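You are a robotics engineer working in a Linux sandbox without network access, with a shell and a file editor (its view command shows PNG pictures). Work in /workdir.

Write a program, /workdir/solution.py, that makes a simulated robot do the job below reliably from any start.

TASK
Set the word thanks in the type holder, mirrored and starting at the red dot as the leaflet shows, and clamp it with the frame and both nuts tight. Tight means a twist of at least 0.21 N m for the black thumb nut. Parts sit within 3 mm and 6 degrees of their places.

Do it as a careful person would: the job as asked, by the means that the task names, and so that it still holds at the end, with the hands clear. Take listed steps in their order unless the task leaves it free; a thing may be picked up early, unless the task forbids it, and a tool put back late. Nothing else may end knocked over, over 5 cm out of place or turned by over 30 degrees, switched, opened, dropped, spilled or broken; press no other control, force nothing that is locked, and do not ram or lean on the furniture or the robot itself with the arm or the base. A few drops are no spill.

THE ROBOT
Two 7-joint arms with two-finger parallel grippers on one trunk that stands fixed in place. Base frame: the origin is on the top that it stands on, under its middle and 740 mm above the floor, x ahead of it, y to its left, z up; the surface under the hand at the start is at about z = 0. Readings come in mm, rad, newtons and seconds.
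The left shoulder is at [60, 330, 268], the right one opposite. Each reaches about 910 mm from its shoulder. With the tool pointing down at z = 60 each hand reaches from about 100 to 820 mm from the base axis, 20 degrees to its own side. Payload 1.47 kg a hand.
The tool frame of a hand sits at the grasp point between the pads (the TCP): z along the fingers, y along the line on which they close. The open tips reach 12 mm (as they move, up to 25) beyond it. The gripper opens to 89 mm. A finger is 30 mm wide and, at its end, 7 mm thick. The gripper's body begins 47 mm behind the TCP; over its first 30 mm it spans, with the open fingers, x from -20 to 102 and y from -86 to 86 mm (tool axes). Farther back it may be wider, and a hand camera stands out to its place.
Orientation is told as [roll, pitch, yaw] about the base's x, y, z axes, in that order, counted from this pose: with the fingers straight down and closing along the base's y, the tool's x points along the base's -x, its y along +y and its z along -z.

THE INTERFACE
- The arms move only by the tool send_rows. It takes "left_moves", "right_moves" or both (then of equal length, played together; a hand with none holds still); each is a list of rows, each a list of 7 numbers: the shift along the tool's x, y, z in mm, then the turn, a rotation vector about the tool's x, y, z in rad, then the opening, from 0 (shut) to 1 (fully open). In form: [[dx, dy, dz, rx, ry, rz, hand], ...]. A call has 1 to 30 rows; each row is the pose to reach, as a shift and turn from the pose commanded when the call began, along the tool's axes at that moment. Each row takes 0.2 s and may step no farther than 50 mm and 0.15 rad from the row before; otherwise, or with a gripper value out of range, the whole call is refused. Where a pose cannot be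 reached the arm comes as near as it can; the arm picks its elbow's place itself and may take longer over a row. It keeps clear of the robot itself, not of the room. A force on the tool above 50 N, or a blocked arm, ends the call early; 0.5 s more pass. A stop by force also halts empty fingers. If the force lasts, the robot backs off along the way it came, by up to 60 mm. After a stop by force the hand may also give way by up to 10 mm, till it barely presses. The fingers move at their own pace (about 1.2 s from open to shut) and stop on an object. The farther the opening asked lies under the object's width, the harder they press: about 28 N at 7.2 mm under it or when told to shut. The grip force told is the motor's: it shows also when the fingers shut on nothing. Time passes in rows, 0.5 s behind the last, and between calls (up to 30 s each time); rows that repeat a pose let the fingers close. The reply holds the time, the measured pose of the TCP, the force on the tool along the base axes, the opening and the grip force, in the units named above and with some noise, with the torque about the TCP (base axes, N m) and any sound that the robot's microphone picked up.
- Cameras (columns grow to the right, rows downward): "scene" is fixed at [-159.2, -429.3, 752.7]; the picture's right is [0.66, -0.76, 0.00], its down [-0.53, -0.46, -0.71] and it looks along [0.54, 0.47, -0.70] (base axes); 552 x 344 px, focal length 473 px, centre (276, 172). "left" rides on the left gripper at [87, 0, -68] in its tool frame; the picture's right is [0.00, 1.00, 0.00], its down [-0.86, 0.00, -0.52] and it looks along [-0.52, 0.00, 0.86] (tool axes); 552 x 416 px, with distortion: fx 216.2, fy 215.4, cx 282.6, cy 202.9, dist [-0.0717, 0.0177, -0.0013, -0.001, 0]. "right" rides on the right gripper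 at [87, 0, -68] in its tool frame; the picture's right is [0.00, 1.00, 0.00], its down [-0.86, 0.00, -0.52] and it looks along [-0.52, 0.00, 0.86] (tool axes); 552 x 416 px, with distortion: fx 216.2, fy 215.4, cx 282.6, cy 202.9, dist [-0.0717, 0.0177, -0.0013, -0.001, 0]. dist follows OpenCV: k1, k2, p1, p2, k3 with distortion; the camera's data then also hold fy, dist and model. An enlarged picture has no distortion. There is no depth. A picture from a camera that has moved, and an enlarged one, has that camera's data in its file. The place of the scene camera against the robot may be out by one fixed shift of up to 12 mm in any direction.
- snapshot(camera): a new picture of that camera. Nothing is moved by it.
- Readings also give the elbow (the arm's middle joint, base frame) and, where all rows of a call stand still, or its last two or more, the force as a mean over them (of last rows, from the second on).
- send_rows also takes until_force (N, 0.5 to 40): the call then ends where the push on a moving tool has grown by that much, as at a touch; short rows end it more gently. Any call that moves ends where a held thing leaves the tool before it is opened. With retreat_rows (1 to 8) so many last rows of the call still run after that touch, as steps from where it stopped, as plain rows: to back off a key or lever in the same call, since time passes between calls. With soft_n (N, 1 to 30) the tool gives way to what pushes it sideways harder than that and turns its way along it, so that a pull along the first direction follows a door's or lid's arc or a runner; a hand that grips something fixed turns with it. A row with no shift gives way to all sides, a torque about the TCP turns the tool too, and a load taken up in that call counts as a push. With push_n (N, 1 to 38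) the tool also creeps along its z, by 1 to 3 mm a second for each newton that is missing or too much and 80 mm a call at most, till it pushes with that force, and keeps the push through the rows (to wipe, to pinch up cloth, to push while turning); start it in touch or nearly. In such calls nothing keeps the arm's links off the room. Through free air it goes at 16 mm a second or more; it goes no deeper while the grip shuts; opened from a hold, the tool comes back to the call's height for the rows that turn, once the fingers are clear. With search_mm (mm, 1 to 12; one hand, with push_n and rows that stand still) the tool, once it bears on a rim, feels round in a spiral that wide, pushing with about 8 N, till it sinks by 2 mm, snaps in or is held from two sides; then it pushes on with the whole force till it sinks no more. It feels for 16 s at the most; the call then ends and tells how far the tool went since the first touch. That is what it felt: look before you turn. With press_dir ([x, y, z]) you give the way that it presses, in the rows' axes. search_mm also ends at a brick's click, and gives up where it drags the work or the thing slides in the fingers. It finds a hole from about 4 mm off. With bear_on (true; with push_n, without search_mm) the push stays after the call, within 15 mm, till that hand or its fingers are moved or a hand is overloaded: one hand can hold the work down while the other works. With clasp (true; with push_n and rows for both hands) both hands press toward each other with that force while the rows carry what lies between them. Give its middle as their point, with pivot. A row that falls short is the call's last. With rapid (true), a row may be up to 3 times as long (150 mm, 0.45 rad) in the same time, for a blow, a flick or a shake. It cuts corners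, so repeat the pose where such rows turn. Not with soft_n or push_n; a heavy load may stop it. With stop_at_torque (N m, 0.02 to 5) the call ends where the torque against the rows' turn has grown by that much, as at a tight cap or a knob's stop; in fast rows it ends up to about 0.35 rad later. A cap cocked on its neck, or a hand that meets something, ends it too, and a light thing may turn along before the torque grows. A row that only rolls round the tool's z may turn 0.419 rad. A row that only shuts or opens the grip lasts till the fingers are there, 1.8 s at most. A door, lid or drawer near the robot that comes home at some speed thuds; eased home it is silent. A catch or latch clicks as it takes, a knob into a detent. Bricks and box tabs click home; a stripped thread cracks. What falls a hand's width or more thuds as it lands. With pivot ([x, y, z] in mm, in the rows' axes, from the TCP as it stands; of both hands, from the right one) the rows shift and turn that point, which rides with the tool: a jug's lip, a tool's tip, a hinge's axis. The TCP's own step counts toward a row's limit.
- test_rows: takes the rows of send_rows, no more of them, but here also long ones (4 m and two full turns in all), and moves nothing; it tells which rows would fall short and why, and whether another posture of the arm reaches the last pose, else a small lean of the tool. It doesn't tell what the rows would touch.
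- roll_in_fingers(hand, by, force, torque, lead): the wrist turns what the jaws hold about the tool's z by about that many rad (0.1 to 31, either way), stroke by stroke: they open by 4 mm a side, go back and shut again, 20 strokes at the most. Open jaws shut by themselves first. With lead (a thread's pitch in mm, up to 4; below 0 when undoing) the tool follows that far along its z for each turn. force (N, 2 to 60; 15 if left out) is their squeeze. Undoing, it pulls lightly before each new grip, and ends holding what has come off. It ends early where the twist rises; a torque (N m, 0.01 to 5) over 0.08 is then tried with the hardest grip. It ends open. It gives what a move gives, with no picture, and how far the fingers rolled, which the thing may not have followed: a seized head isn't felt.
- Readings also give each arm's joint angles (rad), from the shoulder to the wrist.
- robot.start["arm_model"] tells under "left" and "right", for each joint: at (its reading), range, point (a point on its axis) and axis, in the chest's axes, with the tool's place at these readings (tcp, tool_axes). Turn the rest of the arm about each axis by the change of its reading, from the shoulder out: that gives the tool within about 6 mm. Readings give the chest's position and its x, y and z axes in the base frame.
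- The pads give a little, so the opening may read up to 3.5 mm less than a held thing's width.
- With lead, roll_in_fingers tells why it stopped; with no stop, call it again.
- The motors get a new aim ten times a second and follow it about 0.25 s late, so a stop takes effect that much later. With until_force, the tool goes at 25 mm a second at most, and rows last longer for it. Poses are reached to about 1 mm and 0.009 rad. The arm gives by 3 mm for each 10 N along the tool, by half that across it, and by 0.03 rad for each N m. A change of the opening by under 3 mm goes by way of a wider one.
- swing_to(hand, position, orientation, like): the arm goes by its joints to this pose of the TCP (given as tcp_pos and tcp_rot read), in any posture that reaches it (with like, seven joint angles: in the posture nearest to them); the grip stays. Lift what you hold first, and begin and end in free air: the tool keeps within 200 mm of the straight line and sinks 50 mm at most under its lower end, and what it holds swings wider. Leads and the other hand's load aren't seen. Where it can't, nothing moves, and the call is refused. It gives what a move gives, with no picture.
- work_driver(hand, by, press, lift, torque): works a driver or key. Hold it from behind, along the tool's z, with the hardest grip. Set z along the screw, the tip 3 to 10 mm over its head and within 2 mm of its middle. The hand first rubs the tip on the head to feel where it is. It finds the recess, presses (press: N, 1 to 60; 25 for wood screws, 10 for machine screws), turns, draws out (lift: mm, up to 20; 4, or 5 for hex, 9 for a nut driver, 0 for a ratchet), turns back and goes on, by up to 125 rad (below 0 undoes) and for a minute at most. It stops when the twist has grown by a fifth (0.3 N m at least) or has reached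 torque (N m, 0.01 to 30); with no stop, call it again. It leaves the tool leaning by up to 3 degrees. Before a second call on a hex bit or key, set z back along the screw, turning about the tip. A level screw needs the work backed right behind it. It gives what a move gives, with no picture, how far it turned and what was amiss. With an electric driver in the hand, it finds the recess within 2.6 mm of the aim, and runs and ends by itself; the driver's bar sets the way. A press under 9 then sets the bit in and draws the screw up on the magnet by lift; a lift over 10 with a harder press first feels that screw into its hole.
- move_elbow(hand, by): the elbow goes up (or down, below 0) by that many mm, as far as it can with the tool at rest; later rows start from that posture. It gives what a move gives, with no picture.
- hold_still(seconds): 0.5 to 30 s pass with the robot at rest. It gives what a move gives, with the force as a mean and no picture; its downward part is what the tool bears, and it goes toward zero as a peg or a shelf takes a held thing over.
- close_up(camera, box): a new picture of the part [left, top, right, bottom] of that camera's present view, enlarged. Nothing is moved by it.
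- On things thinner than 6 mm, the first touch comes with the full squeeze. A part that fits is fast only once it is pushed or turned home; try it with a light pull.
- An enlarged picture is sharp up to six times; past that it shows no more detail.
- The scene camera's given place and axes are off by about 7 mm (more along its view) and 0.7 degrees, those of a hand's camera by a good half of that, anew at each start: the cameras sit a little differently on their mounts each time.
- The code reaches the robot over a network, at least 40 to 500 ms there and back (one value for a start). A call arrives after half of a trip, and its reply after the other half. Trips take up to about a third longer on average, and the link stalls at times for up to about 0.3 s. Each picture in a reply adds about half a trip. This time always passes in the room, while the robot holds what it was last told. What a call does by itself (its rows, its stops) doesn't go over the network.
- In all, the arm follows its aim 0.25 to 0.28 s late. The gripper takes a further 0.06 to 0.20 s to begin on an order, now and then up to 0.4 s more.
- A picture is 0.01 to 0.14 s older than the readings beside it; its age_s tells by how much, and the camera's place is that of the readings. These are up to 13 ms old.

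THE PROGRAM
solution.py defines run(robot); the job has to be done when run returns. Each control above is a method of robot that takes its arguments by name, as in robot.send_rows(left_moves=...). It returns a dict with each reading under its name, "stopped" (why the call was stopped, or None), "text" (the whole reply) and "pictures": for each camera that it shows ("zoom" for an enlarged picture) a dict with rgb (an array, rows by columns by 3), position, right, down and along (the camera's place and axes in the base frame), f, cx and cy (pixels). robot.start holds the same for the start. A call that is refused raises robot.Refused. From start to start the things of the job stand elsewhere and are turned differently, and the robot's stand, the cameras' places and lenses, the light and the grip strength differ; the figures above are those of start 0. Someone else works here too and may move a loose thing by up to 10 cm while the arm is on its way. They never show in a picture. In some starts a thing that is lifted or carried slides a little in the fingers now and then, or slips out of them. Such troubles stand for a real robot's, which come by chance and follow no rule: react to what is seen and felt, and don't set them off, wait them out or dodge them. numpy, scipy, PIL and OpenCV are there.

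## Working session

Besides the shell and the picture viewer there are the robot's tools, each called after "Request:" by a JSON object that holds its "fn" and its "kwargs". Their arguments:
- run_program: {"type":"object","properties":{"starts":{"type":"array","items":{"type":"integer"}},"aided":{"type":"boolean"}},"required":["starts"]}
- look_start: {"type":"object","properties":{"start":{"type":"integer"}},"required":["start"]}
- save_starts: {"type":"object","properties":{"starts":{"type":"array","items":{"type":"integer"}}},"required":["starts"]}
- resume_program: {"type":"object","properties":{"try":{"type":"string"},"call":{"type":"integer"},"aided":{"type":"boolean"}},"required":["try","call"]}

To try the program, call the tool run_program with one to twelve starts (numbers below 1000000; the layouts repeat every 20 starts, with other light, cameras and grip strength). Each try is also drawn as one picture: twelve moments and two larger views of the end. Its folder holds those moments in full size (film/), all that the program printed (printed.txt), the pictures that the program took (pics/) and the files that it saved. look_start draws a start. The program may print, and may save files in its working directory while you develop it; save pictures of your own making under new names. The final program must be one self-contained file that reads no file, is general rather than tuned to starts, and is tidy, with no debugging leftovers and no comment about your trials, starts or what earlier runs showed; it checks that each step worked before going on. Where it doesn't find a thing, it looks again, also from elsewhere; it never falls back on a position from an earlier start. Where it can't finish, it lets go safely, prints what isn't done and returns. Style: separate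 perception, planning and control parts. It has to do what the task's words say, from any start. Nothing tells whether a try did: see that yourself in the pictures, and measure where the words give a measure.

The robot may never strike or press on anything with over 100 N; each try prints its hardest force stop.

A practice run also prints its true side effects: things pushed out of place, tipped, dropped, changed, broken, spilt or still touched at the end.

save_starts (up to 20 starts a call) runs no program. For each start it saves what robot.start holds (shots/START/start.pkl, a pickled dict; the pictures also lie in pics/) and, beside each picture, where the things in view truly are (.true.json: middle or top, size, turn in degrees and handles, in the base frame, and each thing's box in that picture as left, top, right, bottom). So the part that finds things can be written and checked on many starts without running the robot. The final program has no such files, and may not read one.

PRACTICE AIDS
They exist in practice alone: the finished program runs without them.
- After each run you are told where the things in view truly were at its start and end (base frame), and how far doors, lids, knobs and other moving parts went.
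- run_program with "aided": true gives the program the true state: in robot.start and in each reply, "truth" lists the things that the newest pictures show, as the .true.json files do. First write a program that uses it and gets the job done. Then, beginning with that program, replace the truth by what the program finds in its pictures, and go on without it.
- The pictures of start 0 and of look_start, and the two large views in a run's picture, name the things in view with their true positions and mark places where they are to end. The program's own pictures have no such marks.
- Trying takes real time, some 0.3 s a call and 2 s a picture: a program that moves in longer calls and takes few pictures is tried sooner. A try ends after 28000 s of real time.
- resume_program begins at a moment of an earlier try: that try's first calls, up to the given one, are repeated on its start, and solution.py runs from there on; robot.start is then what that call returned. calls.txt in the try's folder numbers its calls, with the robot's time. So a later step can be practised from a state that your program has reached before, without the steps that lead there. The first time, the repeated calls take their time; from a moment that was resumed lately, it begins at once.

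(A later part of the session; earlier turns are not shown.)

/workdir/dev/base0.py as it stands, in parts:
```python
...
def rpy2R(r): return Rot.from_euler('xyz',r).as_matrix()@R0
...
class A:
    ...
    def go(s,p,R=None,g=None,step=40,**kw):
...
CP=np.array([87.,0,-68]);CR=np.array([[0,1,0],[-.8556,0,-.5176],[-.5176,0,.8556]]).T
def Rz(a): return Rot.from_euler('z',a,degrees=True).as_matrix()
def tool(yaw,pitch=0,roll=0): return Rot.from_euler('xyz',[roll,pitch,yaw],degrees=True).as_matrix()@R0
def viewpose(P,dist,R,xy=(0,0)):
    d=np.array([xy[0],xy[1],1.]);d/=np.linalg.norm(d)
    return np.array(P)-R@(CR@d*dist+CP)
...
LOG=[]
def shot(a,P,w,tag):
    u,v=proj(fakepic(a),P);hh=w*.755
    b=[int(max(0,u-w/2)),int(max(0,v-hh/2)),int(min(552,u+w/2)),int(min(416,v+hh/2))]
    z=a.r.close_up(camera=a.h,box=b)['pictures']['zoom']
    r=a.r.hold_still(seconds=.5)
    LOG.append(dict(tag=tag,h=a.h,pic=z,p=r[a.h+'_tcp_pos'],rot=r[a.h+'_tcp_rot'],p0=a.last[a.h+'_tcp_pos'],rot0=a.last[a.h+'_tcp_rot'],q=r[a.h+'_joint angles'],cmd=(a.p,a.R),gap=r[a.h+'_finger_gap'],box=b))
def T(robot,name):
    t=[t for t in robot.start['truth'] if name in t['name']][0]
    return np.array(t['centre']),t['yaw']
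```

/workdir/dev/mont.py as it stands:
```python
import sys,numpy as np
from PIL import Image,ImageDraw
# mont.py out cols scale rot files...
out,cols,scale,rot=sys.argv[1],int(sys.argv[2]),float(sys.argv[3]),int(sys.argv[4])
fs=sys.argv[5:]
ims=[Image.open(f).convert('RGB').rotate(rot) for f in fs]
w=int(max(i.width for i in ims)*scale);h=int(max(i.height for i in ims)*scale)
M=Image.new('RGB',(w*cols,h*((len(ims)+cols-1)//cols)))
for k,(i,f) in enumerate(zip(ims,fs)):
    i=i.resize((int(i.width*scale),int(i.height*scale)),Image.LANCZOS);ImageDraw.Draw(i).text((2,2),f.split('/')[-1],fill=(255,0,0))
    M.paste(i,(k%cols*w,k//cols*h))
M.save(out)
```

Request:
{"fn": "run_program", "kwargs": {"starts": [0,2], "aided": true}}

```text
start 0: the program ran to its end; ended at 191 s after 125 calls; force stops 0; side effects: none; picture: runs/004_start0/film.png
truly, at the start (base frame, mm): type holder middle [322.0, 4.0, 30.0], turned -88.0 degrees; letter t type middle [357.0, 155.0, 25.0], turned 7.0 degrees; letter h type middle [266.0, -173.0, 25.0], turned 129.0 degrees; letter a type middle [288.0, 214.0, 25.0], turned 137.0 degrees; letter n type middle [331.0, -203.0, 25.0], turned 18.0 degrees; letter k type middle [422.0, 245.0, 25.0], turned -11.0 degrees; letter s type middle [221.0, 236.0, 25.0], turned -110.0 degrees; blue clamp frame middle [447.0, 8.0, 21.0], turned -88.0 degrees; black thumb nut middle [398.0, -148.0, 15.0], turned 16.0 degrees; black thumb nut middle [408.0, -269.0, 15.0], turned -13.0 degrees; type project board middle [362.0, 5.0, 9.0], turned -88.0 degrees; leaflet middle [639.0, -3.0, 133.0], turned -90.0 degrees
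truly, at the end (base frame, mm): type holder middle [322.0, 4.0, 30.0], turned -88.0 degrees; letter t type middle [357.0, 155.0, 25.0], turned 7.0 degrees; letter h type middle [266.0, -173.0, 25.0], turned 129.0 degrees; letter a type middle [288.0, 214.0, 25.0], turned 137.0 degrees; letter n type middle [331.0, -203.0, 25.0], turned 18.0 degrees; letter k type middle [422.0, 245.0, 25.0], turned -11.0 degrees; letter s type middle [221.0, 236.0, 25.0], turned -110.0 degrees; blue clamp frame middle [447.0, 8.0, 21.0], turned -88.0 degrees; black thumb nut middle [398.0, -148.0, 15.0], turned 16.0 degrees; black thumb nut middle [408.0, -269.0, 15.0], turned -13.0 degrees; type project board middle [362.0, 5.0, 9.0], turned -88.0 degrees; leaflet middle [639.0, -3.0, 133.0], turned -90.0 degrees
 [272.8, -93.3, 136.4] [0.173, -0.049, -2.22] None []
left go [ 368.9 -176.9   95. ] -> [368.7, -177.4, 95.3] [-0.167, 0.337, -1.981] None []
left go [354.3 -76.8 144.9] -> [353.0, -76.6, 143.8] [-0.201, 0.169, -1.744] None []
left go [330. 100. 250.] -> [329.4, 99.6, 250.9] [-0.002, 0.0, 2.269] None []
left go [350. 380. 300.] -> [350.6, 379.0, 299.4] [0.002, 0.001, 1.569] None []
right go [322.4 -82.1 169.7] -> [321.7, -82.7, 170.7] [-0.037, 0.312, -0.002] None []
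right go [ 351.7 -156.3  102.7] -> [352.8, -156.4, 102.9] [0.025, 0.122, -0.243] None []
right go [304.  -89.3 128.8] -> [304.6, -90.4, 128.8] [-0.22, 0.068, -0.476] None []
right go [305.7 -94.9 150.5] -> [306.0, -94.8, 150.4] [-0.068, -0.007, -0.717] None []
right go [ 347.  -103.9  165.5] -> [347.0, -104.0, 165.6] [0.176, 0.272, -0.953] None []
right go [386.  -89.5 110.5] -> [387.4, -89.8, 110.3] [-0.202, 0.138, -1.194] None []
right go [212.5 -55.  167.4] -> [212.1, -55.1, 167.5] [0.047, 0.101, -1.434] None []
right go [ 228.5 -121.7  165.5] -> [228.2, -121.9, 164.9] [0.052, 0.379, -1.672] None []
right go [ 357.5 -106.7  118.3] -> [358.5, -107.1, 119.2] [0.0, -0.038, -1.909] None []
right go [ 238.5 -162.6  149. ] -> [238.6, -162.9, 148.2] [-0.103, 0.398, -2.145] None []
right go [166.5 -87.8  95. ] -> [218.5, -141.2, 135.2] [-0.091, 0.424, -2.213] None []
right go [ 313.4 -131.3  106.6] -> [373.0, -155.9, 134.4] [-0.18, 0.267, -2.444] None []
right go [234.8  19.8 139.9] -> [268.1, -19.7, 170.0] [0.258, 0.064, -2.674] None []
right go [ 334.8 -140.5  148.8] -> [398.5, -158.8, 173.9] [-0.026, 0.014, -2.911] None []
right go [199.1 -70.8 142.8] -> [251.4, -115.0, 179.4] [-0.021, 0.295, -3.138] None []
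right go [247.7  48.5 142.7] -> [276.2, 10.3, 171.1] [-0.188, 0.159, 2.903] None []
right go [250.6  79.8  95. ] -> [270.3, 38.8, 122.3] [0.051, 0.326, 2.674] None []
right go [354.9  37.6  95. ] -> [379.7, 17.4, 115.5] [0.344, 0.071, 2.417] None []
right go [304.6  91.   98.6] -> [354.1, 35.8, 117.6] [0.274, 0.224, 2.335] None []
right go [196.7  20.  126.3] -> [279.6, -62.5, 165.3] [0.173, 0.058, 2.066] None []
right go [ 330. -100.  250.] -> [423.4, -128.2, 230.6] [-0.176, -0.152, -2.32] stopped in row 16 (right hand): the arm was blocked (forearm on something outside); the commanded pose is now the measured one []
right go [ 350. -380.  300.] -> [424.6, -179.7, 237.5] [-0.19, -0.127, -2.181] stopped in row 3 (right hand): the arm was blocked; the commanded pose is now the measured one []

start 2: the program ran to its end; ended at 149 s after 125 calls; force stops 0; side effects: none; picture: runs/004_start2/film.png
truly, at the start (base frame, mm): type holder middle [345.0, -24.0, 30.0], turned -95.0 degrees; letter t type middle [409.0, 141.0, 25.0], turned -63.0 degrees; letter h type middle [256.0, -187.0, 25.0], turned 69.0 degrees; letter a type middle [260.0, 213.0, 25.0], turned -149.0 degrees; letter n type middle [233.0, -286.0, 25.0], turned 36.0 degrees; letter k type middle [392.0, 263.0, 25.0], turned 35.0 degrees; letter s type middle [353.0, 327.0, 17.0], turned 153.0 degrees; blue clamp frame middle [455.0, -10.0, 21.0], turned -90.0 degrees; black thumb nut middle [432.0, -195.0, 15.0], turned -155.0 degrees; black thumb nut middle [397.0, -320.0, 11.0], turned -2.0 degrees; type project board middle [370.0, -10.0, 9.0], turned -90.0 degrees; leaflet middle [635.0, -10.0, 133.0], turned -90.0 degrees
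truly, at the end (base frame, mm): type holder middle [345.0, -24.0, 30.0], turned -95.0 degrees; letter t type middle [409.0, 141.0, 25.0], turned -63.0 degrees; letter h type middle [256.0, -187.0, 25.0], turned 69.0 degrees; letter a type middle [260.0, 213.0, 25.0], turned -149.0 degrees; letter n type middle [233.0, -286.0, 25.0], turned 36.0 degrees; letter k type middle [392.0, 263.0, 25.0], turned 35.0 degrees; letter s type middle [353.0, 327.0, 17.0], turned 153.0 degrees; blue clamp frame middle [455.0, -10.0, 21.0], turned -90.0 degrees; black thumb nut middle [432.0, -195.0, 15.0], turned -155.0 degrees; black thumb nut middle [397.0, -320.0, 11.0], turned -2.0 degrees; leaflet middle [635.0, -10.0, 133.0], turned -90.0 degrees; type project board middle [370.0, -10.0, 9.0], turned -90.0 degrees
 138.2] -> [360.0, -159.9, 137.9] [-0.131, 0.312, -2.459] None []
left go [ 289.7 -117.5  135.8] -> [289.6, -116.7, 136.4] [0.169, -0.051, -2.227] None []
left go [ 385.6 -201.7   95. ] -> [367.5, -185.9, 101.8] [-0.112, 0.26, -2.017] None []
left go [ 371.  -101.6  144.9] -> [358.6, -81.9, 142.9] [-0.169, 0.086, -1.796] None []
left go [330. 100. 250.] -> [325.8, 129.8, 229.0] [0.044, 0.082, 2.218] None []
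left go [350. 380. 300.] -> [360.1, 412.4, 252.7] [-0.019, 0.099, 1.515] None []
right go [ 339.2 -106.9  169.7] -> [339.0, -106.7, 170.6] [-0.037, 0.311, 0.002] None []
right go [ 368.4 -181.1  102.7] -> [367.5, -180.9, 103.1] [0.024, 0.131, -0.243] None []
right go [ 320.7 -114.1  128.8] -> [320.8, -114.3, 128.9] [-0.222, 0.07, -0.48] None []
right go [ 322.5 -119.7  150.5] -> [322.2, -120.2, 149.8] [-0.065, -0.009, -0.717] None []
right go [ 363.7 -128.7  165.5] -> [363.1, -129.5, 165.5] [0.178, 0.274, -0.96] None []
right go [ 402.7 -114.3  110.5] -> [402.8, -114.7, 109.7] [-0.206, 0.139, -1.194] None []
right go [229.3 -79.7 167.4] -> [229.2, -79.6, 167.0] [0.04, 0.102, -1.437] None []
right go [ 245.2 -146.5  165.5] -> [245.9, -145.9, 165.6] [0.051, 0.379, -1.67] None []
right go [ 374.3 -131.5  118.3] -> [373.7, -131.9, 118.1] [-0.009, -0.038, -1.908] None []
right go [ 255.2 -187.4  149. ] -> [255.8, -187.8, 149.2] [-0.108, 0.393, -2.149] None []
right go [ 183.3 -112.6   95. ] -> [236.4, -165.0, 133.5] [-0.094, 0.426, -2.218] None []
right go [ 330.1 -156.1  106.6] -> [387.1, -179.1, 134.7] [-0.181, 0.272, -2.445] None []
right go [251.5  -5.  139.9] -> [285.1, -44.3, 169.5] [0.258, 0.061, -2.683] None []
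right go [ 351.5 -165.3  148.8] -> [413.9, -181.8, 174.4] [-0.026, 0.015, -2.917] None []
right go [215.9 -95.6 142.8] -> [267.6, -141.0, 178.4] [-0.025, 0.298, 3.14] None []
right go [264.4  23.7 142.7] -> [292.8, -14.8, 171.1] [-0.185, 0.154, 2.899] None []
right go [267.3  55.   95. ] -> [286.3, 14.7, 121.6] [0.05, 0.325, 2.676] None []
right go [371.6  12.9  95. ] -> [396.0, -8.5, 113.9] [0.346, 0.07, 2.417] None []
right go [321.3  66.2  98.6] -> [348.1, 26.1, 119.7] [0.196, 0.344, 2.239] None []
right go [213.5  -4.8 126.3] -> [260.9, -65.0, 162.2] [0.057, 0.155, 1.979] None []
right go [ 330. -100.  250.] -> [411.2, -130.4, 267.6] [-0.115, -0.08, -2.051] None []
right go [ 350. -380.  300.] -> [444.7, -240.3, 286.5] [-0.124, -0.044, -1.77] stopped in row 5 (right hand): the arm was blocked; the commanded pose is now the measured one []
```

```bash
cd /workdir; ls runs runs/004*; head -50 runs/004*/printed.txt
```

```text
runs:
002_start1
003_start0
004_start0
004_start2

runs/004_start0:
calls.txt
film
film.png
log.pkl
pics
printed.txt
solution.py

runs/004_start2:
calls.txt
film
film.png
log.pkl
pics
printed.txt
solution.py
==> runs/004_start0/printed.txt <==
right go [ 350. -380.  300.] -> [350.2, -380.1, 301.5] [0.0, 0.0, 0.0] None []
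left go [ 373.3 -150.3   95. ] -> [374.2, -150.1, 94.5] [0.237, 0.227, 0.003] None []
left go [409.2 -57.1 136.5] -> [409.8, -57.2, 136.6] [0.171, 0.173, 0.238] None []
left go [413.  -61.1 107.7] -> [413.9, -61.5, 108.1] [0.023, 0.37, 0.478] None []
left go [302.   69.2 116.4] -> [302.0, 69.9, 115.4] [-0.199, 0.19, 0.721] None []
left go [391.2 -84.4 115.4] -> [393.0, -83.5, 115.7] [-0.113, 0.374, 0.96] None []
left go [239.3  -4.6 101.7] -> [240.0, -4.6, 101.9] [0.018, 0.356, 1.196] None []
left go [346.6  -8.2 156.6] -> [346.8, -8.5, 156.2] [-0.202, 0.231, 1.434] None []
left go [240.7  81.9 108.8] -> [239.3, 82.2, 108.8] [-0.241, 0.477, 1.672] None []
left go [254.1 -37.3 146.9] -> [253.4, -38.4, 146.8] [0.181, 0.304, 1.911] None []
left go [213.9 -86.4 145. ] -> [213.7, -86.6, 145.3] [0.004, 0.223, 2.151] None []
left go [278.2  71.9  95. ] -> [278.2, 72.4, 94.1] [0.148, 0.334, 2.386] None []
left go [339.4  71.6 149.7] -> [338.8, 71.6, 149.8] [0.181, -0.039, 2.625] None []
left go [310.3 -27.4 156.4] -> [309.0, -27.3, 155.9] [-0.262, 0.084, 2.869] None []
left go [319.   11.2 142.2] -> [318.8, 12.0, 141.2] [-0.15, 0.086, 3.108] None []
left go [297.  -73.9 185.7] -> [296.3, -74.0, 184.6] [-0.01, 0.003, -2.939] None []
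left go [289.6  62.  142.8] -> [288.8, 61.8, 143.1] [0.091, -0.071, -2.7] None []
left go [ 342.9 -135.3  138.2] -> [343.1, -135.5, 139.0] [-0.136, 0.316, -2.461] None []
left go [273.  -92.7 135.8] -> [272.8, -93.3, 136.4] [0.173, -0.049, -2.22] None []
left go [ 368.9 -176.9   95. ] -> [368.7, -177.4, 95.3] [-0.167, 0.337, -1.981] None []
left go [354.3 -76.8 144.9] -> [353.0, -76.6, 143.8] [-0.201, 0.169, -1.744] None []
left go [330. 100. 250.] -> [329.4, 99.6, 250.9] [-0.002, 0.0, 2.269] None []
left go [350. 380. 300.] -> [350.6, 379.0, 299.4] [0.002, 0.001, 1.569] None []
right go [322.4 -82.1 169.7] -> [321.7, -82.7, 170.7] [-0.037, 0.312, -0.002] None []
right go [ 351.7 -156.3  102.7] -> [352.8, -156.4, 102.9] [0.025, 0.122, -0.243] None []
right go [304.  -89.3 128.8] -> [304.6, -90.4, 128.8] [-0.22, 0.068, -0.476] None []
right go [305.7 -94.9 150.5] -> [306.0, -94.8, 150.4] [-0.068, -0.007, -0.717] None []
right go [ 347.  -103.9  165.5] -> [347.0, -104.0, 165.6] [0.176, 0.272, -0.953] None []
right go [386.  -89.5 110.5] -> [387.4, -89.8, 110.3] [-0.202, 0.138, -1.194] None []
right go [212.5 -55.  167.4] -> [212.1, -55.1, 167.5] [0.047, 0.101, -1.434] None []
right go [ 228.5 -121.7  165.5] -> [228.2, -121.9, 164.9] [0.052, 0.379, -1.672] None []
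right go [ 357.5 -106.7  118.3] -> [358.5, -107.1, 119.2] [0.0, -0.038, -1.909] None []
right go [ 238.5 -162.6  149. ] -> [238.6, -162.9, 148.2] [-0.103, 0.398, -2.145] None []
right go [166.5 -87.8  95. ] -> [218.5, -141.2, 135.2] [-0.091, 0.424, -2.213] None []
right go [ 313.4 -131.3  106.6] -> [373.0, -155.9, 134.4] [-0.18, 0.267, -2.444] None []
right go [234.8  19.8 139.9] -> [268.1, -19.7, 170.0] [0.258, 0.064, -2.674] None []
right go [ 334.8 -140.5  148.8] -> [398.5, -158.8, 173.9] [-0.026, 0.014, -2.911] None []
right go [199.1 -70.8 142.8] -> [251.4, -115.0, 179.4] [-0.021, 0.295, -3.138] None []
right go [247.7  48.5 142.7] -> [276.2, 10.3, 171.1] [-0.188, 0.159, 2.903] None []
right go [250.6  79.8  95. ] -> [270.3, 38.8, 122.3] [0.051, 0.326, 2.674] None []
right go [354.9  37.6  95. ] -> [379.7, 17.4, 115.5] [0.344, 0.071, 2.417] None []
right go [304.6  91.   98.6] -> [354.1, 35.8, 117.6] [0.274, 0.224, 2.335] None []
right go [196.7  20.  126.3] -> [279.6, -62.5, 165.3] [0.173, 0.058, 2.066] None []
right go [ 330. -100.  250.] -> [423.4, -128.2, 230.6] [-0.176, -0.152, -2.32] stopped in row 16 (right hand): the arm was blocked (forearm on something outside); the commanded pose is now the measured one []
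right go [ 350. -380.  300.] -> [424.6, -179.7, 237.5] [-0.19, -0.127, -2.181] stopped in row 3 (right hand): the arm was blocked; the commanded pose is now the measured one []

==> runs/004_start2/printed.txt <==
right go [ 350. -380.  300.] -> [351.5, -379.4, 300.2] [0.0, -0.002, 0.002] None []
left go [ 390.  -175.1   95. ] -> [391.4, -174.4, 97.0] [0.237, 0.223, 0.0] None []
left go [425.9 -81.9 136.5] -> [426.1, -82.7, 137.0] [0.173, 0.169, 0.241] None []
left go [429.8 -85.9 107.7] -> [430.1, -86.2, 107.7] [0.023, 0.373, 0.48] None []
left go [318.7  44.5 116.4] -> [319.7, 44.3, 116.8] [-0.192, 0.187, 0.719] None []
left go [ 407.9 -109.2  115.4] -> [408.0, -108.7, 114.6] [-0.112, 0.37, 0.955] None []
left go [256.  -29.4 101.7] -> [256.5, -29.5, 101.9] [0.021, 0.356, 1.195] None []
left go [363.3 -33.  156.6] -> [362.5, -33.2, 155.8] [-0.197, 0.227, 1.431] None []
left go [257.5  57.1 108.8] -> [256.0, 57.5, 108.8] [-0.244, 0.471, 1.672] None []
left go [270.8 -62.1 146.9] -> [271.0, -62.2, 146.7] [0.187, 0.307, 1.908] None []
left go [ 230.6 -111.2  145. ] -> [230.7, -111.7, 145.3] [0.005, 0.222, 2.15] None []
left go [295.   47.1  95. ] -> [296.0, 47.4, 94.9] [0.15, 0.326, 2.386] None []
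left go [356.1  46.8 149.7] -> [355.8, 47.7, 149.1] [0.185, -0.042, 2.625] None []
left go [327.1 -52.1 156.4] -> [327.9, -53.1, 157.0] [-0.258, 0.078, 2.868] None []
left go [335.7 -13.6 142.2] -> [336.3, -14.9, 142.0] [-0.147, 0.086, 3.105] None []
left go [313.7 -98.7 185.7] -> [315.4, -98.6, 185.0] [-0.01, 0.005, -2.936] None []
left go [306.3  37.3 142.8] -> [306.7, 36.7, 143.2] [0.091, -0.07, -2.704] None []
left go [ 359.6 -160.1  138.2] -> [360.0, -159.9, 137.9] [-0.131, 0.312, -2.459] None []
left go [ 289.7 -117.5  135.8] -> [289.6, -116.7, 136.4] [0.169, -0.051, -2.227] None []
left go [ 385.6 -201.7   95. ] -> [367.5, -185.9, 101.8] [-0.112, 0.26, -2.017] None []
left go [ 371.  -101.6  144.9] -> [358.6, -81.9, 142.9] [-0.169, 0.086, -1.796] None []
left go [330. 100. 250.] -> [325.8, 129.8, 229.0] [0.044, 0.082, 2.218] None []
left go [350. 380. 300.] -> [360.1, 412.4, 252.7] [-0.019, 0.099, 1.515] None []
right go [ 339.2 -106.9  169.7] -> [339.0, -106.7, 170.6] [-0.037, 0.311, 0.002] None []
right go [ 368.4 -181.1  102.7] -> [367.5, -180.9, 103.1] [0.024, 0.131, -0.243] None []
right go [ 320.7 -114.1  128.8] -> [320.8, -114.3, 128.9] [-0.222, 0.07, -0.48] None []
right go [ 322.5 -119.7  150.5] -> [322.2, -120.2, 149.8] [-0.065, -0.009, -0.717] None []
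right go [ 363.7 -128.7  165.5] -> [363.1, -129.5, 165.5] [0.178, 0.274, -0.96] None []
right go [ 402.7 -114.3  110.5] -> [402.8, -114.7, 109.7] [-0.206, 0.139, -1.194] None []
right go [229.3 -79.7 167.4] -> [229.2, -79.6, 167.0] [0.04, 0.102, -1.437] None []
right go [ 245.2 -146.5  165.5] -> [245.9, -145.9, 165.6] [0.051, 0.379, -1.67] None []
right go [ 374.3 -131.5  118.3] -> [373.7, -131.9, 118.1] [-0.009, -0.038, -1.908] None []
right go [ 255.2 -187.4  149. ] -> [255.8, -187.8, 149.2] [-0.108, 0.393, -2.149] None []
right go [ 183.3 -112.6   95. ] -> [236.4, -165.0, 133.5] [-0.094, 0.426, -2.218] None []
right go [ 330.1 -156.1  106.6] -> [387.1, -179.1, 134.7] [-0.181, 0.272, -2.445] None []
right go [251.5  -5.  139.9] -> [285.1, -44.3, 169.5] [0.258, 0.061, -2.683] None []
right go [ 351.5 -165.3  148.8] -> [413.9, -181.8, 174.4] [-0.026, 0.015, -2.917] None []
right go [215.9 -95.6 142.8] -> [267.6, -141.0, 178.4] [-0.025, 0.298, 3.14] None []
right go [264.4  23.7 142.7] -> [292.8, -14.8, 171.1] [-0.185, 0.154, 2.899] None []
right go [267.3  55.   95. ] -> [286.3, 14.7, 121.6] [0.05, 0.325, 2.676] None []
right go [371.6  12.9  95. ] -> [396.0, -8.5, 113.9] [0.346, 0.07, 2.417] None []
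right go [321.3  66.2  98.6] -> [348.1, 26.1, 119.7] [0.196, 0.344, 2.239] None []
right go [213.5  -4.8 126.3] -> [260.9, -65.0, 162.2] [0.057, 0.155, 1.979] None []
right go [ 330. -100.  250.] -> [411.2, -130.4, 267.6] [-0.115, -0.08, -2.051] None []
right go [ 350. -380.  300.] -> [444.7, -240.3, 286.5] [-0.124, -0.044, -1.77] stopped in row 5 (right hand): the arm was blocked; the commanded pose is now the measured one []
```

```bash
cd /workdir; python3 dev/mont.py dev/m.png 3 0.8 0 runs/004_start0/film/{06,07,08,09,10,11}*.png runs/004_start2/film/{08,10,11}*.png; python3 -c "
import pickle,numpy as np
np.set_printoptions(suppress=True,linewidth=150)
for e in pickle.load(open('runs/004_start0/log.pkl','rb')): print(e['h'][0],e['q'],e['p'],(np.array(e['p'])-e['p0']).round(1),(np.array(e['rot'])-e['rot0']).round(3))
"
```

```text
l [0.901, 0.766, 0.105, 1.29, -0.017, 1.41, -2.171] [374.2, -150.0, 94.5] [0.  0.1 0. ] [0. 0. 0.]
l [0.798, 0.445, 0.016, 1.682, 0.058, 1.248, -2.133] [409.8, -57.2, 136.5] [ 0.   0.  -0.1] [0. 0. 0.]
l [0.667, 0.445, 0.047, 1.806, 0.356, 1.082, -2.155] [413.9, -61.6, 108.0] [ 0.  -0.1 -0.1] [ 0.    -0.002  0.   ]
l [0.681, -0.295, 0.077, 2.754, 0.447, 0.548, -2.016] [302.4, 69.4, 115.7] [ 0.4 -0.5  0.3] [ 0.004  0.    -0.002]
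l [0.698, 0.255, 0.106, 2.133, 0.548, 0.639, -1.787] [392.9, -83.6, 115.8] [-0.1 -0.1  0.1] [-0.001  0.    -0.002]
l [0.782, -0.164, 0.211, 2.674, 0.693, 0.536, -1.543] [240.1, -4.6, 101.9] [0.1 0.  0. ] [0. 0. 0.]
l [0.565, -0.162, 0.302, 2.541, 0.18, 0.457, -0.962] [346.8, -8.5, 156.2] [0. 0. 0.] [0. 0. 0.]
l [1.375, -0.703, -0.881, 3.079, -1.426, 0.288, 0.429] [239.8, 82.1, 108.6] [ 0.5 -0.1 -0.2] [ 0.002 -0.002  0.   ]
l [2.218, -0.576, -1.264, 2.583, -0.557, 0.562, 0.127] [253.2, -38.1, 146.6] [-0.2  0.3 -0.2] [ 0.     0.002 -0.002]
l [2.33, -0.204, -1.103, 2.464, -0.417, 0.586, 0.548] [213.3, -86.5, 145.1] [-0.4  0.1 -0.2] [-0.001  0.002 -0.004]
l [1.658, -0.564, -1.108, 2.904, -0.988, 0.346, 0.675] [278.1, 72.0, 94.4] [-0.1 -0.4  0.3] [-0.001 -0.002 -0.002]
l [1.96, -0.595, -1.251, 2.464, -0.475, 0.934, 0.548] [338.9, 71.9, 149.5] [ 0.1  0.3 -0.3] [0. 0. 0.]
l [2.267, 0.194, -1.236, 2.176, -0.073, 1.021, 0.805] [309.0, -26.8, 155.5] [ 0.   0.5 -0.4] [ 0.004  0.    -0.001]
l [2.32, -0.12, -1.34, 2.323, -0.339, 0.949, 1.169] [318.4, 11.4, 141.6] [-0.4 -0.6  0.4] [ 0.     0.    -0.001]
l [2.29, 0.164, -1.286, 2.11, 0.178, 1.002, 1.107] [296.2, -74.0, 184.5] [-0.1  0.  -0.1] [ 0.     0.001 -0.003]
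l [1.827, -0.576, -1.012, 2.621, -0.529, 0.848, 1.679] [288.8, 61.8, 143.1] [0. 0. 0.] [0. 0. 0.]
l [1.852, 0.714, -0.941, 1.621, 0.274, 1.25, 1.585] [342.9, -135.3, 138.7] [-0.2  0.2 -0.3] [ 0.     0.    -0.002]
l [2.454, 0.154, -1.342, 2.337, 0.201, 0.602, 1.897] [272.8, -93.2, 136.3] [ 0.   0.1 -0.1] [-0.002  0.002  0.   ]
l [0.817, 0.929, 0.48, 1.087, -0.494, 1.576, 2.475] [369.2, -177.3, 95.6] [0.5 0.1 0.3] [0. 0. 0.]
l [0.456, 0.454, 0.569, 1.733, -0.208, 1.292, 2.51] [353.5, -76.6, 144.2] [0.5 0.  0.4] [-0.002  0.     0.   ]
r [1.716, -0.166, -1.023, 2.283, 0.037, 1.206, -2.447] [321.8, -82.7, 170.8] [0.1 0.  0.1] [0. 0. 0.]
r [1.487, -0.316, -1.018, 2.606, -0.239, 0.792, -2.224] [352.9, -156.1, 103.1] [0.1 0.3 0.2] [-0.001 -0.003  0.002]
r [1.578, -0.147, -0.791, 2.428, -0.119, 1.051, -1.796] [304.7, -90.3, 128.9] [0.1 0.1 0.1] [ 0.    -0.001  0.   ]
r [1.466, -0.358, -0.679, 2.546, -0.281, 0.967, -1.428] [306.0, -94.9, 150.4] [ 0.  -0.1  0. ] [0. 0. 0.]
r [1.382, -0.559, -0.855, 2.669, -0.213, 0.696, -1.442] [346.9, -103.8, 165.6] [-0.1  0.2  0. ] [ 0.002 -0.002  0.002]
r [1.674, 0.215, -1.147, 2.267, 0.426, 1.018, -1.714] [386.2, -90.0, 109.4] [-1.2 -0.2 -0.9] [-0.001  0.     0.002]
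r [1.548, -0.623, -0.501, 2.747, -0.347, 0.874, -0.377] [212.4, -55.1, 167.4] [ 0.3  0.  -0.1] [-0.003  0.    -0.001]
r [1.183, -1.121, -0.56, 3.068, -0.449, 0.812, -0.374] [228.3, -121.7, 165.2] [0.1 0.2 0.3] [ 0.    -0.004  0.002]
r [1.461, -0.19, -0.808, 2.519, -0.222, 0.799, -0.41] [357.7, -106.4, 119.3] [-0.8  0.7  0.1] [0.    0.001 0.   ]
r [0.988, -1.307, -0.688, 3.159, -0.557, 0.906, -0.08] [238.6, -163.0, 148.9] [ 0.  -0.1  0.7] [-0.003 -0.007  0.   ]
r [1.552, -2.012, -1.199, 3.163, -1.367, 1.609, 0.583] [218.7, -141.6, 135.1] [ 0.2 -0.4 -0.1] [ 0.004 -0.002  0.   ]
r [1.798, -1.627, -1.292, 2.646, -1.358, 1.428, 0.593] [372.9, -155.9, 134.3] [-0.1  0.  -0.1] [ 0.002  0.004 -0.001]
r [2.679, -0.981, -1.262, 2.304, -1.038, 1.627, 1.422] [268.3, -20.1, 169.8] [ 0.2 -0.4 -0.2] [-0.003 -0.001  0.   ]
r [2.065, -1.328, -1.192, 2.358, -1.134, 1.627, 1.117] [398.1, -158.1, 174.0] [-0.4  0.7  0.1] [0.004 0.002 0.   ]
r [2.063, -1.229, -0.857, 2.784, -1.091, 1.518, 1.808] [251.4, -115.0, 179.4] [0. 0. 0.] [0.    0.    0.001]
r [2.426, -0.983, -1.197, 2.485, -1.168, 1.222, 2.094] [276.3, 10.2, 171.0] [ 0.1 -0.1 -0.1] [0. 0. 0.]
r [2.943, -0.698, -1.583, 2.231, -1.033, 1.333, 2.377] [269.7, 38.7, 122.2] [-0.6 -0.1 -0.1] [-0.004 -0.003  0.002]
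r [3.021, -0.915, -1.836, 1.754, -0.806, 1.576, 2.152] [379.8, 17.3, 115.3] [ 0.1 -0.1 -0.2] [0. 0. 0.]
r [3.06, -1.182, -1.59, 1.768, -1.11, 1.82, 2.508] [354.1, 36.1, 117.9] [0.  0.3 0.3] [0. 0. 0.]
r [2.503, -1.243, -1.241, 2.307, -0.963, 1.695, 2.815] [279.6, -62.4, 165.3] [0.  0.1 0. ] [0.001 0.001 0.   ]
```

View /workdir/dev/m.png

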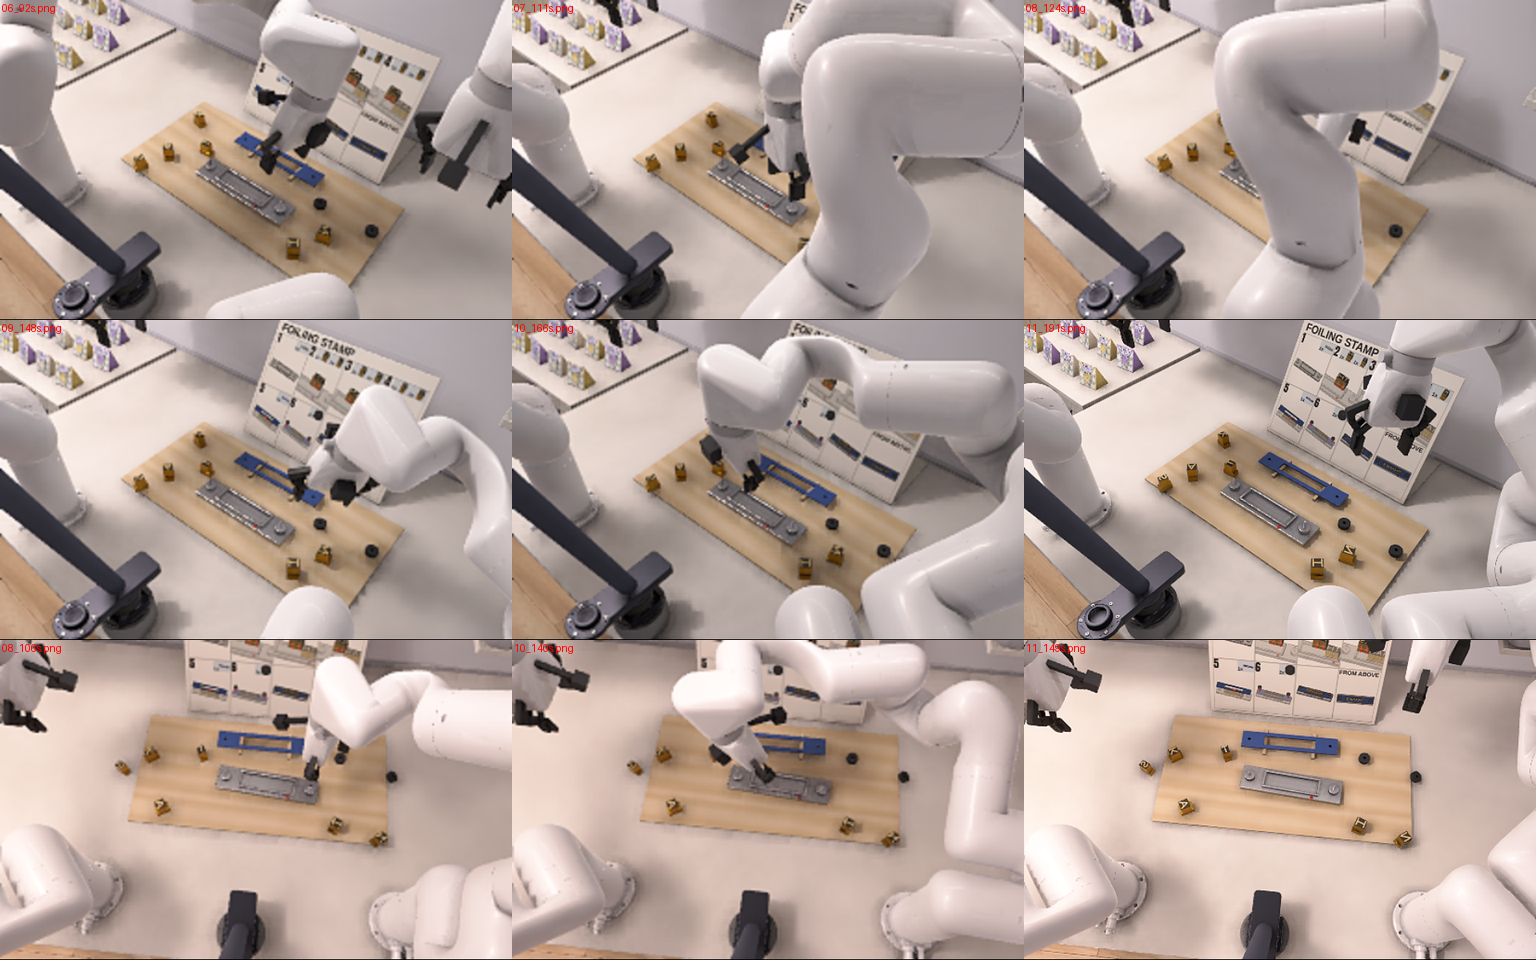

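```bash
cd /workdir; cat > dev/cal0.py <<'E'
import sys;sys.path.insert(0,'dev')
from base0 import *
from scipy.optimize import least_squares
np.set_printoptions(suppress=True,linewidth=150,precision=3)
def reddot(rgb):
    f=cv2.GaussianBlur(rgb.astype(np.float32),(0,0),1)
    red=(f[...,0]-np.maximum(f[...,1],f[...,2]))/(f[...,0]+20)
    m=(red>.4)&(f[...,1]-f[...,2]<.15*f[...,0])
    n,l,st,c=cv2.connectedComponentsWithStats(m.astype(np.uint8))
    if n<2: return None
    k=1+np.argmax(st[1:,4]);x,y,w,h,a=st[k]
    if a<300 or x<5 or y<5 or x+w>547 or y+h>412: return None
    g=f[...,1];pts=[]
    for t in np.linspace(0,2*np.pi,60,endpoint=False):
        rr=np.arange(0.25*min(w,h),.5*max(w,h)+8,.25);d=np.array([np.cos(t),np.sin(t)])
        P=(c[k]+rr[:,None]*d).astype(np.float32)
        v=cv2.remap(f[...,0]-f[...,1],P[None,:,0],P[None,:,1],cv2.INTER_LINEAR)[0]
        gr=-np.gradient(v);i=np.argmax(gr);pts.append(P[i])
    e=cv2.fitEllipse(np.array(pts));return np.array(e[0]),e[1]
if __name__=='__main__':
  for run in sys.argv[1:]:
    L=pickle.load(open(run+'/log.pkl','rb'))
    for h in ('left','right'):
        D=[]
        for e in L:
            if e['h']!=h or e['tag']!='dot': continue
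            r=reddot(e['pic']['rgb'])
            if r is not None: D.append((e,r))
        off=[]
        for e,_ in D:
            p=e['pic'];R=rpy2R(e['rot']);C=np.array([p['right'],p['down'],p['along']]).T
            off.append([*(R.T@(p['position']-e['p'])),*Rot.from_matrix(R.T@C@CR.T).as_rotvec()*1000])
        print(h,len(D),'nominal',np.mean(off,0),np.std(off,0))
        def res(x,full):
            o=[]
            for e,(uv,_) in D:
                p=e['pic'];C=np.array([p['right'],p['down'],p['along']]).T
                q=Rot.from_rotvec(x[6:9]/1000).as_matrix().T@(C.T@(x[:3]-p['position'])-x[3:6])
                s=1+(x[9]/100 if full else 0)
                o+=list((q[:2]/q[2]*s-(uv-[p['cx'],p['cy']])/p['f'])*q[2])
            return np.array(o)
        for full in (0,1):
            s=least_squares(res,[300,-50,18]+[0]*7,args=(full,),loss='soft_l1',f_scale=.2)
            print(s.x,'rms',np.sqrt(np.mean(s.fun**2)).round(3),np.median(abs(s.fun)).round(3), 'sd',np.sqrt(np.diag(np.linalg.pinv(s.jac.T@s.jac)))*.15)
E
python3 dev/cal0.py runs/004_start0 runs/004_start2
```

```text
left 20 nominal [ 87.153  -0.163 -68.317   0.701   0.031  -0.349] [0.955 1.276 0.402 1.469 1.473 0.726]
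[299.329 -48.883  21.584   1.35    4.75    4.349   0.629   6.529  -1.226   0.   ] rms 0.529 0.321 sd [0.067 0.095 0.304 0.67  0.637 0.325 2.94  2.905 1.378 0.   ]
[299.35  -48.903  21.356   1.427   4.47    6.089  -0.236   6.369  -1.736  -0.833] rms 0.522 0.27 sd [0.072 0.097 0.361 0.778 0.677 1.525 3.015 3.404 1.413 0.717]
right 18 nominal [ 86.459  -0.441 -68.301  -0.278   1.654  -0.194] [0.755 0.743 0.325 1.671 1.24  0.705]
[297.072 -48.124  21.523  -1.046   0.454   2.007  -6.381  -9.989  -4.032   0.   ] rms 0.443 0.223 sd [0.06  0.092 0.34  0.661 0.52  0.378 2.097 2.84  1.135 0.   ]
[297.038 -48.137  21.56   -1.04    0.983  -0.031  -3.808  -9.935  -3.981   1.113] rms 0.425 0.24 sd [0.064 0.095 0.331 0.606 0.584 1.227 2.459 2.533 1.117 0.63 ]
left 20 nominal [ 86.409  -0.473 -68.479   0.326   0.813  -0.729] [1.199 1.08  0.393 0.937 0.872 0.708]
[315.418 -72.089  21.612   0.317   0.983   0.059   0.982  -2.071   1.62    0.   ] rms 0.488 0.276 sd [0.07  0.095 0.358 0.681 0.546 0.402 2.553 2.895 1.279 0.   ]
[315.453 -72.117  21.358   0.331   0.791   2.846   0.74   -1.963   1.03   -1.29 ] rms 0.482 0.254 sd [0.066 0.096 0.352 0.715 0.558 1.281 2.537 3.046 1.332 0.576]
right 18 nominal [ 86.36    0.304 -68.324  -0.205   0.519  -0.561] [0.82  0.657 0.317 1.159 0.68  0.697]
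[315.745 -74.709  21.123   2.481  -1.666   3.401 -13.979 -11.624  -5.755   0.   ] rms 0.491 0.274 sd [0.071 0.088 0.43  0.925 0.639 0.502 2.465 3.983 1.292 0.   ]
[315.738 -74.712  21.105   2.558  -1.543   2.85  -13.292 -11.949  -5.81    0.315] rms 0.488 0.267 sd [0.076 0.089 0.44  0.946 0.773 1.858 3.385 4.05  1.31  1.016]
```

```bash
cd /workdir; cat > dev/cal1.py <<'E'
from cal0 import *
for run in sys.argv[1:]:
    L=pickle.load(open(run+'/log.pkl','rb'))
    for h in ('left','right'):
        D=[(e,reddot(e['pic']['rgb'])) for e in L if e['h']==h];D=[d for d in D if d[1] is not None]
        def res(x):
            o=[]
            for e,(uv,_) in D:
                p=e['pic'];C=np.array([p['right'],p['down'],p['along']]).T
                pos=p['position'] if mode==0 else e['p']+C@CR.T@CP
                q=Rot.from_rotvec(x[6:9]/1000).as_matrix().T@(C.T@(x[:3]-pos)-x[3:6])
                o+=list((q[:2]/q[2]-(uv-[p['cx'],p['cy']])/p['f'])*q[2])
            return np.array(o)
        for mode in (1,0):
            s=least_squares(res,[300,-50,18]+[0]*6,loss='soft_l1',f_scale=.2);print(h,mode,s.x,np.sqrt(np.mean(s.fun**2)))
        A_=[];b=[]
        for (e,_),r in zip(D,s.fun.reshape(-1,2)):
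            p=e['pic'];R=rpy2R(e['rot']);C=np.array([p['right'],p['down'],p['along']]).T
            A_.append(np.c_[C@CR.T,np.eye(3)]);b.append(p['position']-e['p'])
            if run[-1]=='0':print((p['position']-e['p']-C@CR.T@CP).round(1),(Rot.from_matrix(C@CR.T@R.T).as_rotvec()*1000).round(1),r.round(2),(e['p']-e['cmd'][0]).round(1))
        A_=np.vstack(A_);b=np.hstack(b);x=np.linalg.lstsq(A_,b,rcond=None)[0];print(x,np.std(A_@x-b))
E
python3 dev/cal1.py runs/004_start0 runs/004_start2
```

```text
left 1 [297.792 -48.343  21.272   1.174   5.127   4.481   0.865   7.417  -0.432] 0.4927765820508277
left 0 [299.329 -48.883  21.584   1.35    4.75    4.349   0.629   6.528  -1.226] 0.5285540502063311
[ 2.  -0.6  0.2] [ 1.9 -0.   0.5] [ 0.42 -0.37] [ 0.9  0.3 -0.5]
[ 2.  -0.5  0.7] [ 2.5  0.1 -1. ] [-0.35  0.06] [ 0.6 -0.1  0. ]
[ 1.3 -0.5  0.2] [0.  0.8 0.6] [-0.32  0.78] [ 0.9 -0.5  0.3]
[ 1.6 -0.3  0.4] [ 1.2 -0.5  0.8] [-0.21 -0.85] [ 0.4  0.2 -0.7]
[ 1.6 -0.5  0.6] [1.6 0.4 0.9] [-0.23  0.49] [1.7 0.8 0.4]
[ 1.8 -0.3  0.4] [ 1.3 -1.1  0. ] [ 1.05 -0.32] [0.8 0.  0.2]
[ 1.5 -0.1  0.4] [ 1.9 -0.8  1.2] [0.05 0.15] [ 0.2 -0.3 -0.4]
[ 1.6 -0.4  0.1] [ 1.6 -0.8  0.8] [ 0.84 -0.17] [-0.9  0.2 -0.2]
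[ 1.5 -0.6  0.4] [ 2.  -0.1  1.6] [0.04 0.87] [-0.9 -0.8 -0.3]
[ 1.3 -0.2  0.3] [1.4 0.5 0.8] [0.13 1.3 ] [-0.6 -0.1  0.1]
[ 1.2 -0.3  0.1] [ 2.7 -0.8  1. ] [ 0.14 -0.04] [-0.1  0.1 -0.6]
[ 1.1 -0.5  0.5] [ 1.2 -1.5  0.3] [-0.17 -1.23] [-0.5  0.3 -0.2]
[ 1.5 -0.5  0.4] [ 3.3 -1.3 -0.9] [-0.15 -0.07] [-1.3  0.6 -0.9]
[ 1.1 -0.6  0.3] [ 2.2 -0.4 -0.1] [ 0.06 -0.66] [-0.6  0.2 -0.6]
[ 1.2 -0.8  0.3] [ 1.8 -0.1  0. ] [-0.31 -0.01] [-0.8 -0.1 -1.2]
[ 0.9 -1.  -0.1] [ 2.3 -0.5 -0.8] [0.8  0.27] [-0.8 -0.2  0.3]
[ 1.4 -0.7 -0. ] [ 3.2 -1.   0.9] [-0.38 -0.12] [ 0.  -0.   0.5]
[ 1.5 -1.2  0.4] [ 1.4 -1.2  0.2] [-0.7   0.39] [-0.2 -0.5  0.5]
[ 1.6 -0.6  0.1] [ 1.8 -0.6  0.3] [ 0.38 -0.71] [ 0.3 -0.4  0.6]
[ 1.5 -0.9  0.3] [ 2.7 -1.   1.3] [0.15 0.46] [-0.8  0.2 -0.7]
[ 86.58    0.059 -67.57    1.556  -0.602   0.806] 0.16641068839275777
right 1 [298.176 -48.209  20.833  -1.953   0.191   2.89   -8.224  -6.163  -3.63 ] 0.5157754900855885
right 0 [297.072 -48.124  21.523  -1.046   0.454   2.007  -6.381  -9.989  -4.032] 0.44311797615069215
[-0.6  0.3  0. ] [ 2.8 -0.1  0.5] [ 0.22 -0.06] [-0.6 -0.6  1.1]
[-1.  -0.   0.2] [ 3.3 -0.1  0.2] [ 1.18 -0.09] [1.2 0.2 0.4]
[-0.9 -0.6 -0.4] [ 2.7 -0.1 -0.6] [0.05 0.07] [ 0.7 -1.   0.1]
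[-0.8 -0.2  0.2] [2.8 0.3 0.1] [-0.3  -0.09] [ 0.3  0.  -0.1]
[-0.8 -0.3 -0.1] [3.  0.7 0.3] [ 0.03 -0.04] [-0.1  0.1  0.1]
[-1.1 -0.2  0. ] [ 3.5 -0.6 -0.8] [0.02 0.72] [ 0.2 -0.5 -1.1]
[-1.1 -0.6  0.1] [ 2.4 -1.   1.7] [-0.23  0.49] [-0.1 -0.1  0. ]
[-1.2 -0.1  0.3] [ 2.5 -1.3 -0.6] [-0.22  0.21] [-0.2  0.  -0.3]
[-1.3 -0.5  0.2] [ 2.6 -1.3 -0.4] [ 0.54 -0.11] [0.2 0.3 1. ]
[-1.2  0.1 -0.1] [ 3.2 -1.2  0.4] [-0.3 -0.2] [ 0.1 -0.4 -0.1]
[-1.3 -0.2  0.2] [ 2.3 -1.   0.5] [-0.47 -0.05] [ 52.2 -53.8  40.1]
[-0.8 -0.1  0.3] [ 2.1 -0.8  0. ] [ 0.54 -1.28] [ 59.5 -24.6  27.7]
[-1.6 -0.4 -0.2] [ 2.2 -1.6  1.1] [0.28 0.12] [ 33.5 -39.9  29.9]
[-1.3  0.  -0.1] [ 2.2 -1.7  0.3] [-0.22 -0.03] [ 52.3 -44.2  36.6]
[-1.6  0.2  0.3] [ 2.4 -1.  -0.8] [0.61 0.03] [ 28.6 -38.3  28.3]
[-1.4  0.4  0.4] [ 1.1 -1.3 -0.4] [0.35 0.03] [ 19.1 -41.1  27.2]
[-1.2  0.   0.1] [ 1.7 -0.1  0.4] [-0.92 -0.29] [ 49.5 -54.9  19.3]
[-1.3  0.2  0.3] [0.  0.4 1. ] [-0.37  0.54] [ 82.9 -82.4  39. ]
[ 86.594  -0.01  -67.549  -1.093   0.014   0.612] 0.19412793618423405
left 1 [314.972 -73.762  21.25   -0.286   1.132   0.417   0.254   0.592   1.5  ] 0.4828650746727698
left 0 [315.418 -72.089  21.612   0.317   0.983   0.059   0.982  -2.071   1.62 ] 0.488036311286516
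[ 86.62   -0.017 -67.881   0.496   1.603   0.415] 0.178041127346798
right 1 [315.356 -73.658  21.143   3.566  -0.428   3.686  -9.623 -15.573  -6.838] 0.4712987753809162
right 0 [315.745 -74.709  21.123   2.481  -1.666   3.401 -13.978 -11.623  -5.754] 0.4908184488434604
[ 86.646   0.097 -67.913   0.396  -1.075   0.338] 0.19076995356115997
```

```bash
cd /workdir; sed -i "s/^        print(s.h,'go'.*$/        if s.last['stopped'] or np.linalg.norm(p-s.last[s.h+'_tcp_pos'])>4: print(s.last['text']);s.p=np.array(s.last[s.h+'_tcp_pos']);s.R=rpy2R(s.last[s.h+'_tcp_rot'])/" dev/base0.py
cat dev/base0.py > solution.py; cat >> solution.py <<'E'
def run(robot):
    L=A(robot,'left');R=A(robot,'right')
    c,y=T(robot,'holder');dot=c+Rz(y)@[52,-25,-9]
    R.go([400,-380,300])
    a=L;Rt=tool(0,31.2);p=viewpose(dot,180,Rt)
    a.go(p,Rt)
    for i in range(4): shot(a,dot,92,'same')
    for d in ([20,0,0],[-20,0,0],[0,25,0],[0,-25,0]): shot(a,dot+d,92,'box')
    shot(a,dot,140,'box140');shot(a,dot,60,'box60')
    for i in [1,2,3,4,5,6,5,4,3,2,1,0]:
        a.go(p+[.3*i,0,0]);shot(a,dot,92,'x%d'%i)
    for d in ([20,0,0],[-20,0,0],[0,25,0],[0,-25,0],[0,0,25],[0,0,25],[0,0,25],[0,0,-20],[20,0,0],[-20,0,0]):
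        a.go(p+d);a.go(p,step=10);shot(a,dot,92,'from%s'%d)
    pickle.dump(LOG,open('log.pkl','wb'))
    print(robot.test_rows(left_moves=[[0,0,10,0,0,0,1]])['text'])
    r=robot.test_rows(left_moves=[[0,0,-100,0,0,0,1],[250,250,-100,0,0,0,1],[0,-900,-100,0,0,0,1]]);r.pop('truth',0);print(r)
    r=robot.test_rows(left_moves=[[0,0,-100,0,0,0,1],[0,0,-100,0,0,2,1]]);r.pop('truth',0);print(r)
E
```

```text
(no output)
```

Request:
{"fn": "run_program", "kwargs": {"starts": [0], "aided": true}}

```text
start 0: the program ran to its end; ended at 119 s after 101 calls; force stops 0; side effects: none; picture: runs/005_start0/film.png
truly, at the start (base frame, mm): type holder middle [322.0, 4.0, 30.0], turned -88.0 degrees; letter t type middle [357.0, 155.0, 25.0], turned 7.0 degrees; letter h type middle [266.0, -173.0, 25.0], turned 129.0 degrees; letter a type middle [288.0, 214.0, 25.0], turned 137.0 degrees; letter n type middle [331.0, -203.0, 25.0], turned 18.0 degrees; letter k type middle [422.0, 245.0, 25.0], turned -11.0 degrees; letter s type middle [221.0, 236.0, 25.0], turned -110.0 degrees; blue clamp frame middle [447.0, 8.0, 21.0], turned -88.0 degrees; black thumb nut middle [398.0, -148.0, 15.0], turned 16.0 degrees; black thumb nut middle [408.0, -269.0, 15.0], turned -13.0 degrees; type project board middle [362.0, 5.0, 9.0], turned -88.0 degrees; leaflet middle [639.0, -3.0, 133.0], turned -90.0 degrees
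truly, at the end (base frame, mm): type holder middle [322.0, 4.0, 30.0], turned -88.0 degrees; letter t type middle [357.0, 155.0, 25.0], turned 7.0 degrees; letter h type middle [266.0, -173.0, 25.0], turned 129.0 degrees; letter a type middle [288.0, 214.0, 25.0], turned 137.0 degrees; letter n type middle [331.0, -203.0, 25.0], turned 18.0 degrees; letter k type middle [422.0, 245.0, 25.0], turned -11.0 degrees; letter s type middle [221.0, 236.0, 25.0], turned -110.0 degrees; blue clamp frame middle [447.0, 8.0, 21.0], turned -88.0 degrees; black thumb nut middle [398.0, -148.0, 15.0], turned 16.0 degrees; black thumb nut middle [408.0, -269.0, 15.0], turned -13.0 degrees; type project board middle [362.0, 5.0, 9.0], turned -88.0 degrees; leaflet middle [639.0, -3.0, 133.0], turned -90.0 degrees
every row is in reach
{'stopped': None, 'text': 'left hand would fall short: row 3 (row 3: the arm is stretched; short by 696.0 mm and 0.0 rad; no clear posture reaches the last pose from here)', 'left hand would fall short': 'row 3 (row 3: the arm is stretched; short by 696.0 mm and 0.0 rad; no clear posture reaches the last pose from here)', 'pictures': {}}
{'stopped': None, 'text': 'left hand would fall short: row 2 (row 2: joint 7 at its end (1 is at the shoulder); short by 1.0 mm and 0.419 rad; another posture of the arm reaches the last pose)', 'left hand would fall short': 'row 2 (row 2: joint 7 at its end (1 is at the shoulder); short by 1.0 mm and 0.419 rad; another posture of the arm reaches the last pose)', 'pictures': {}}
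```

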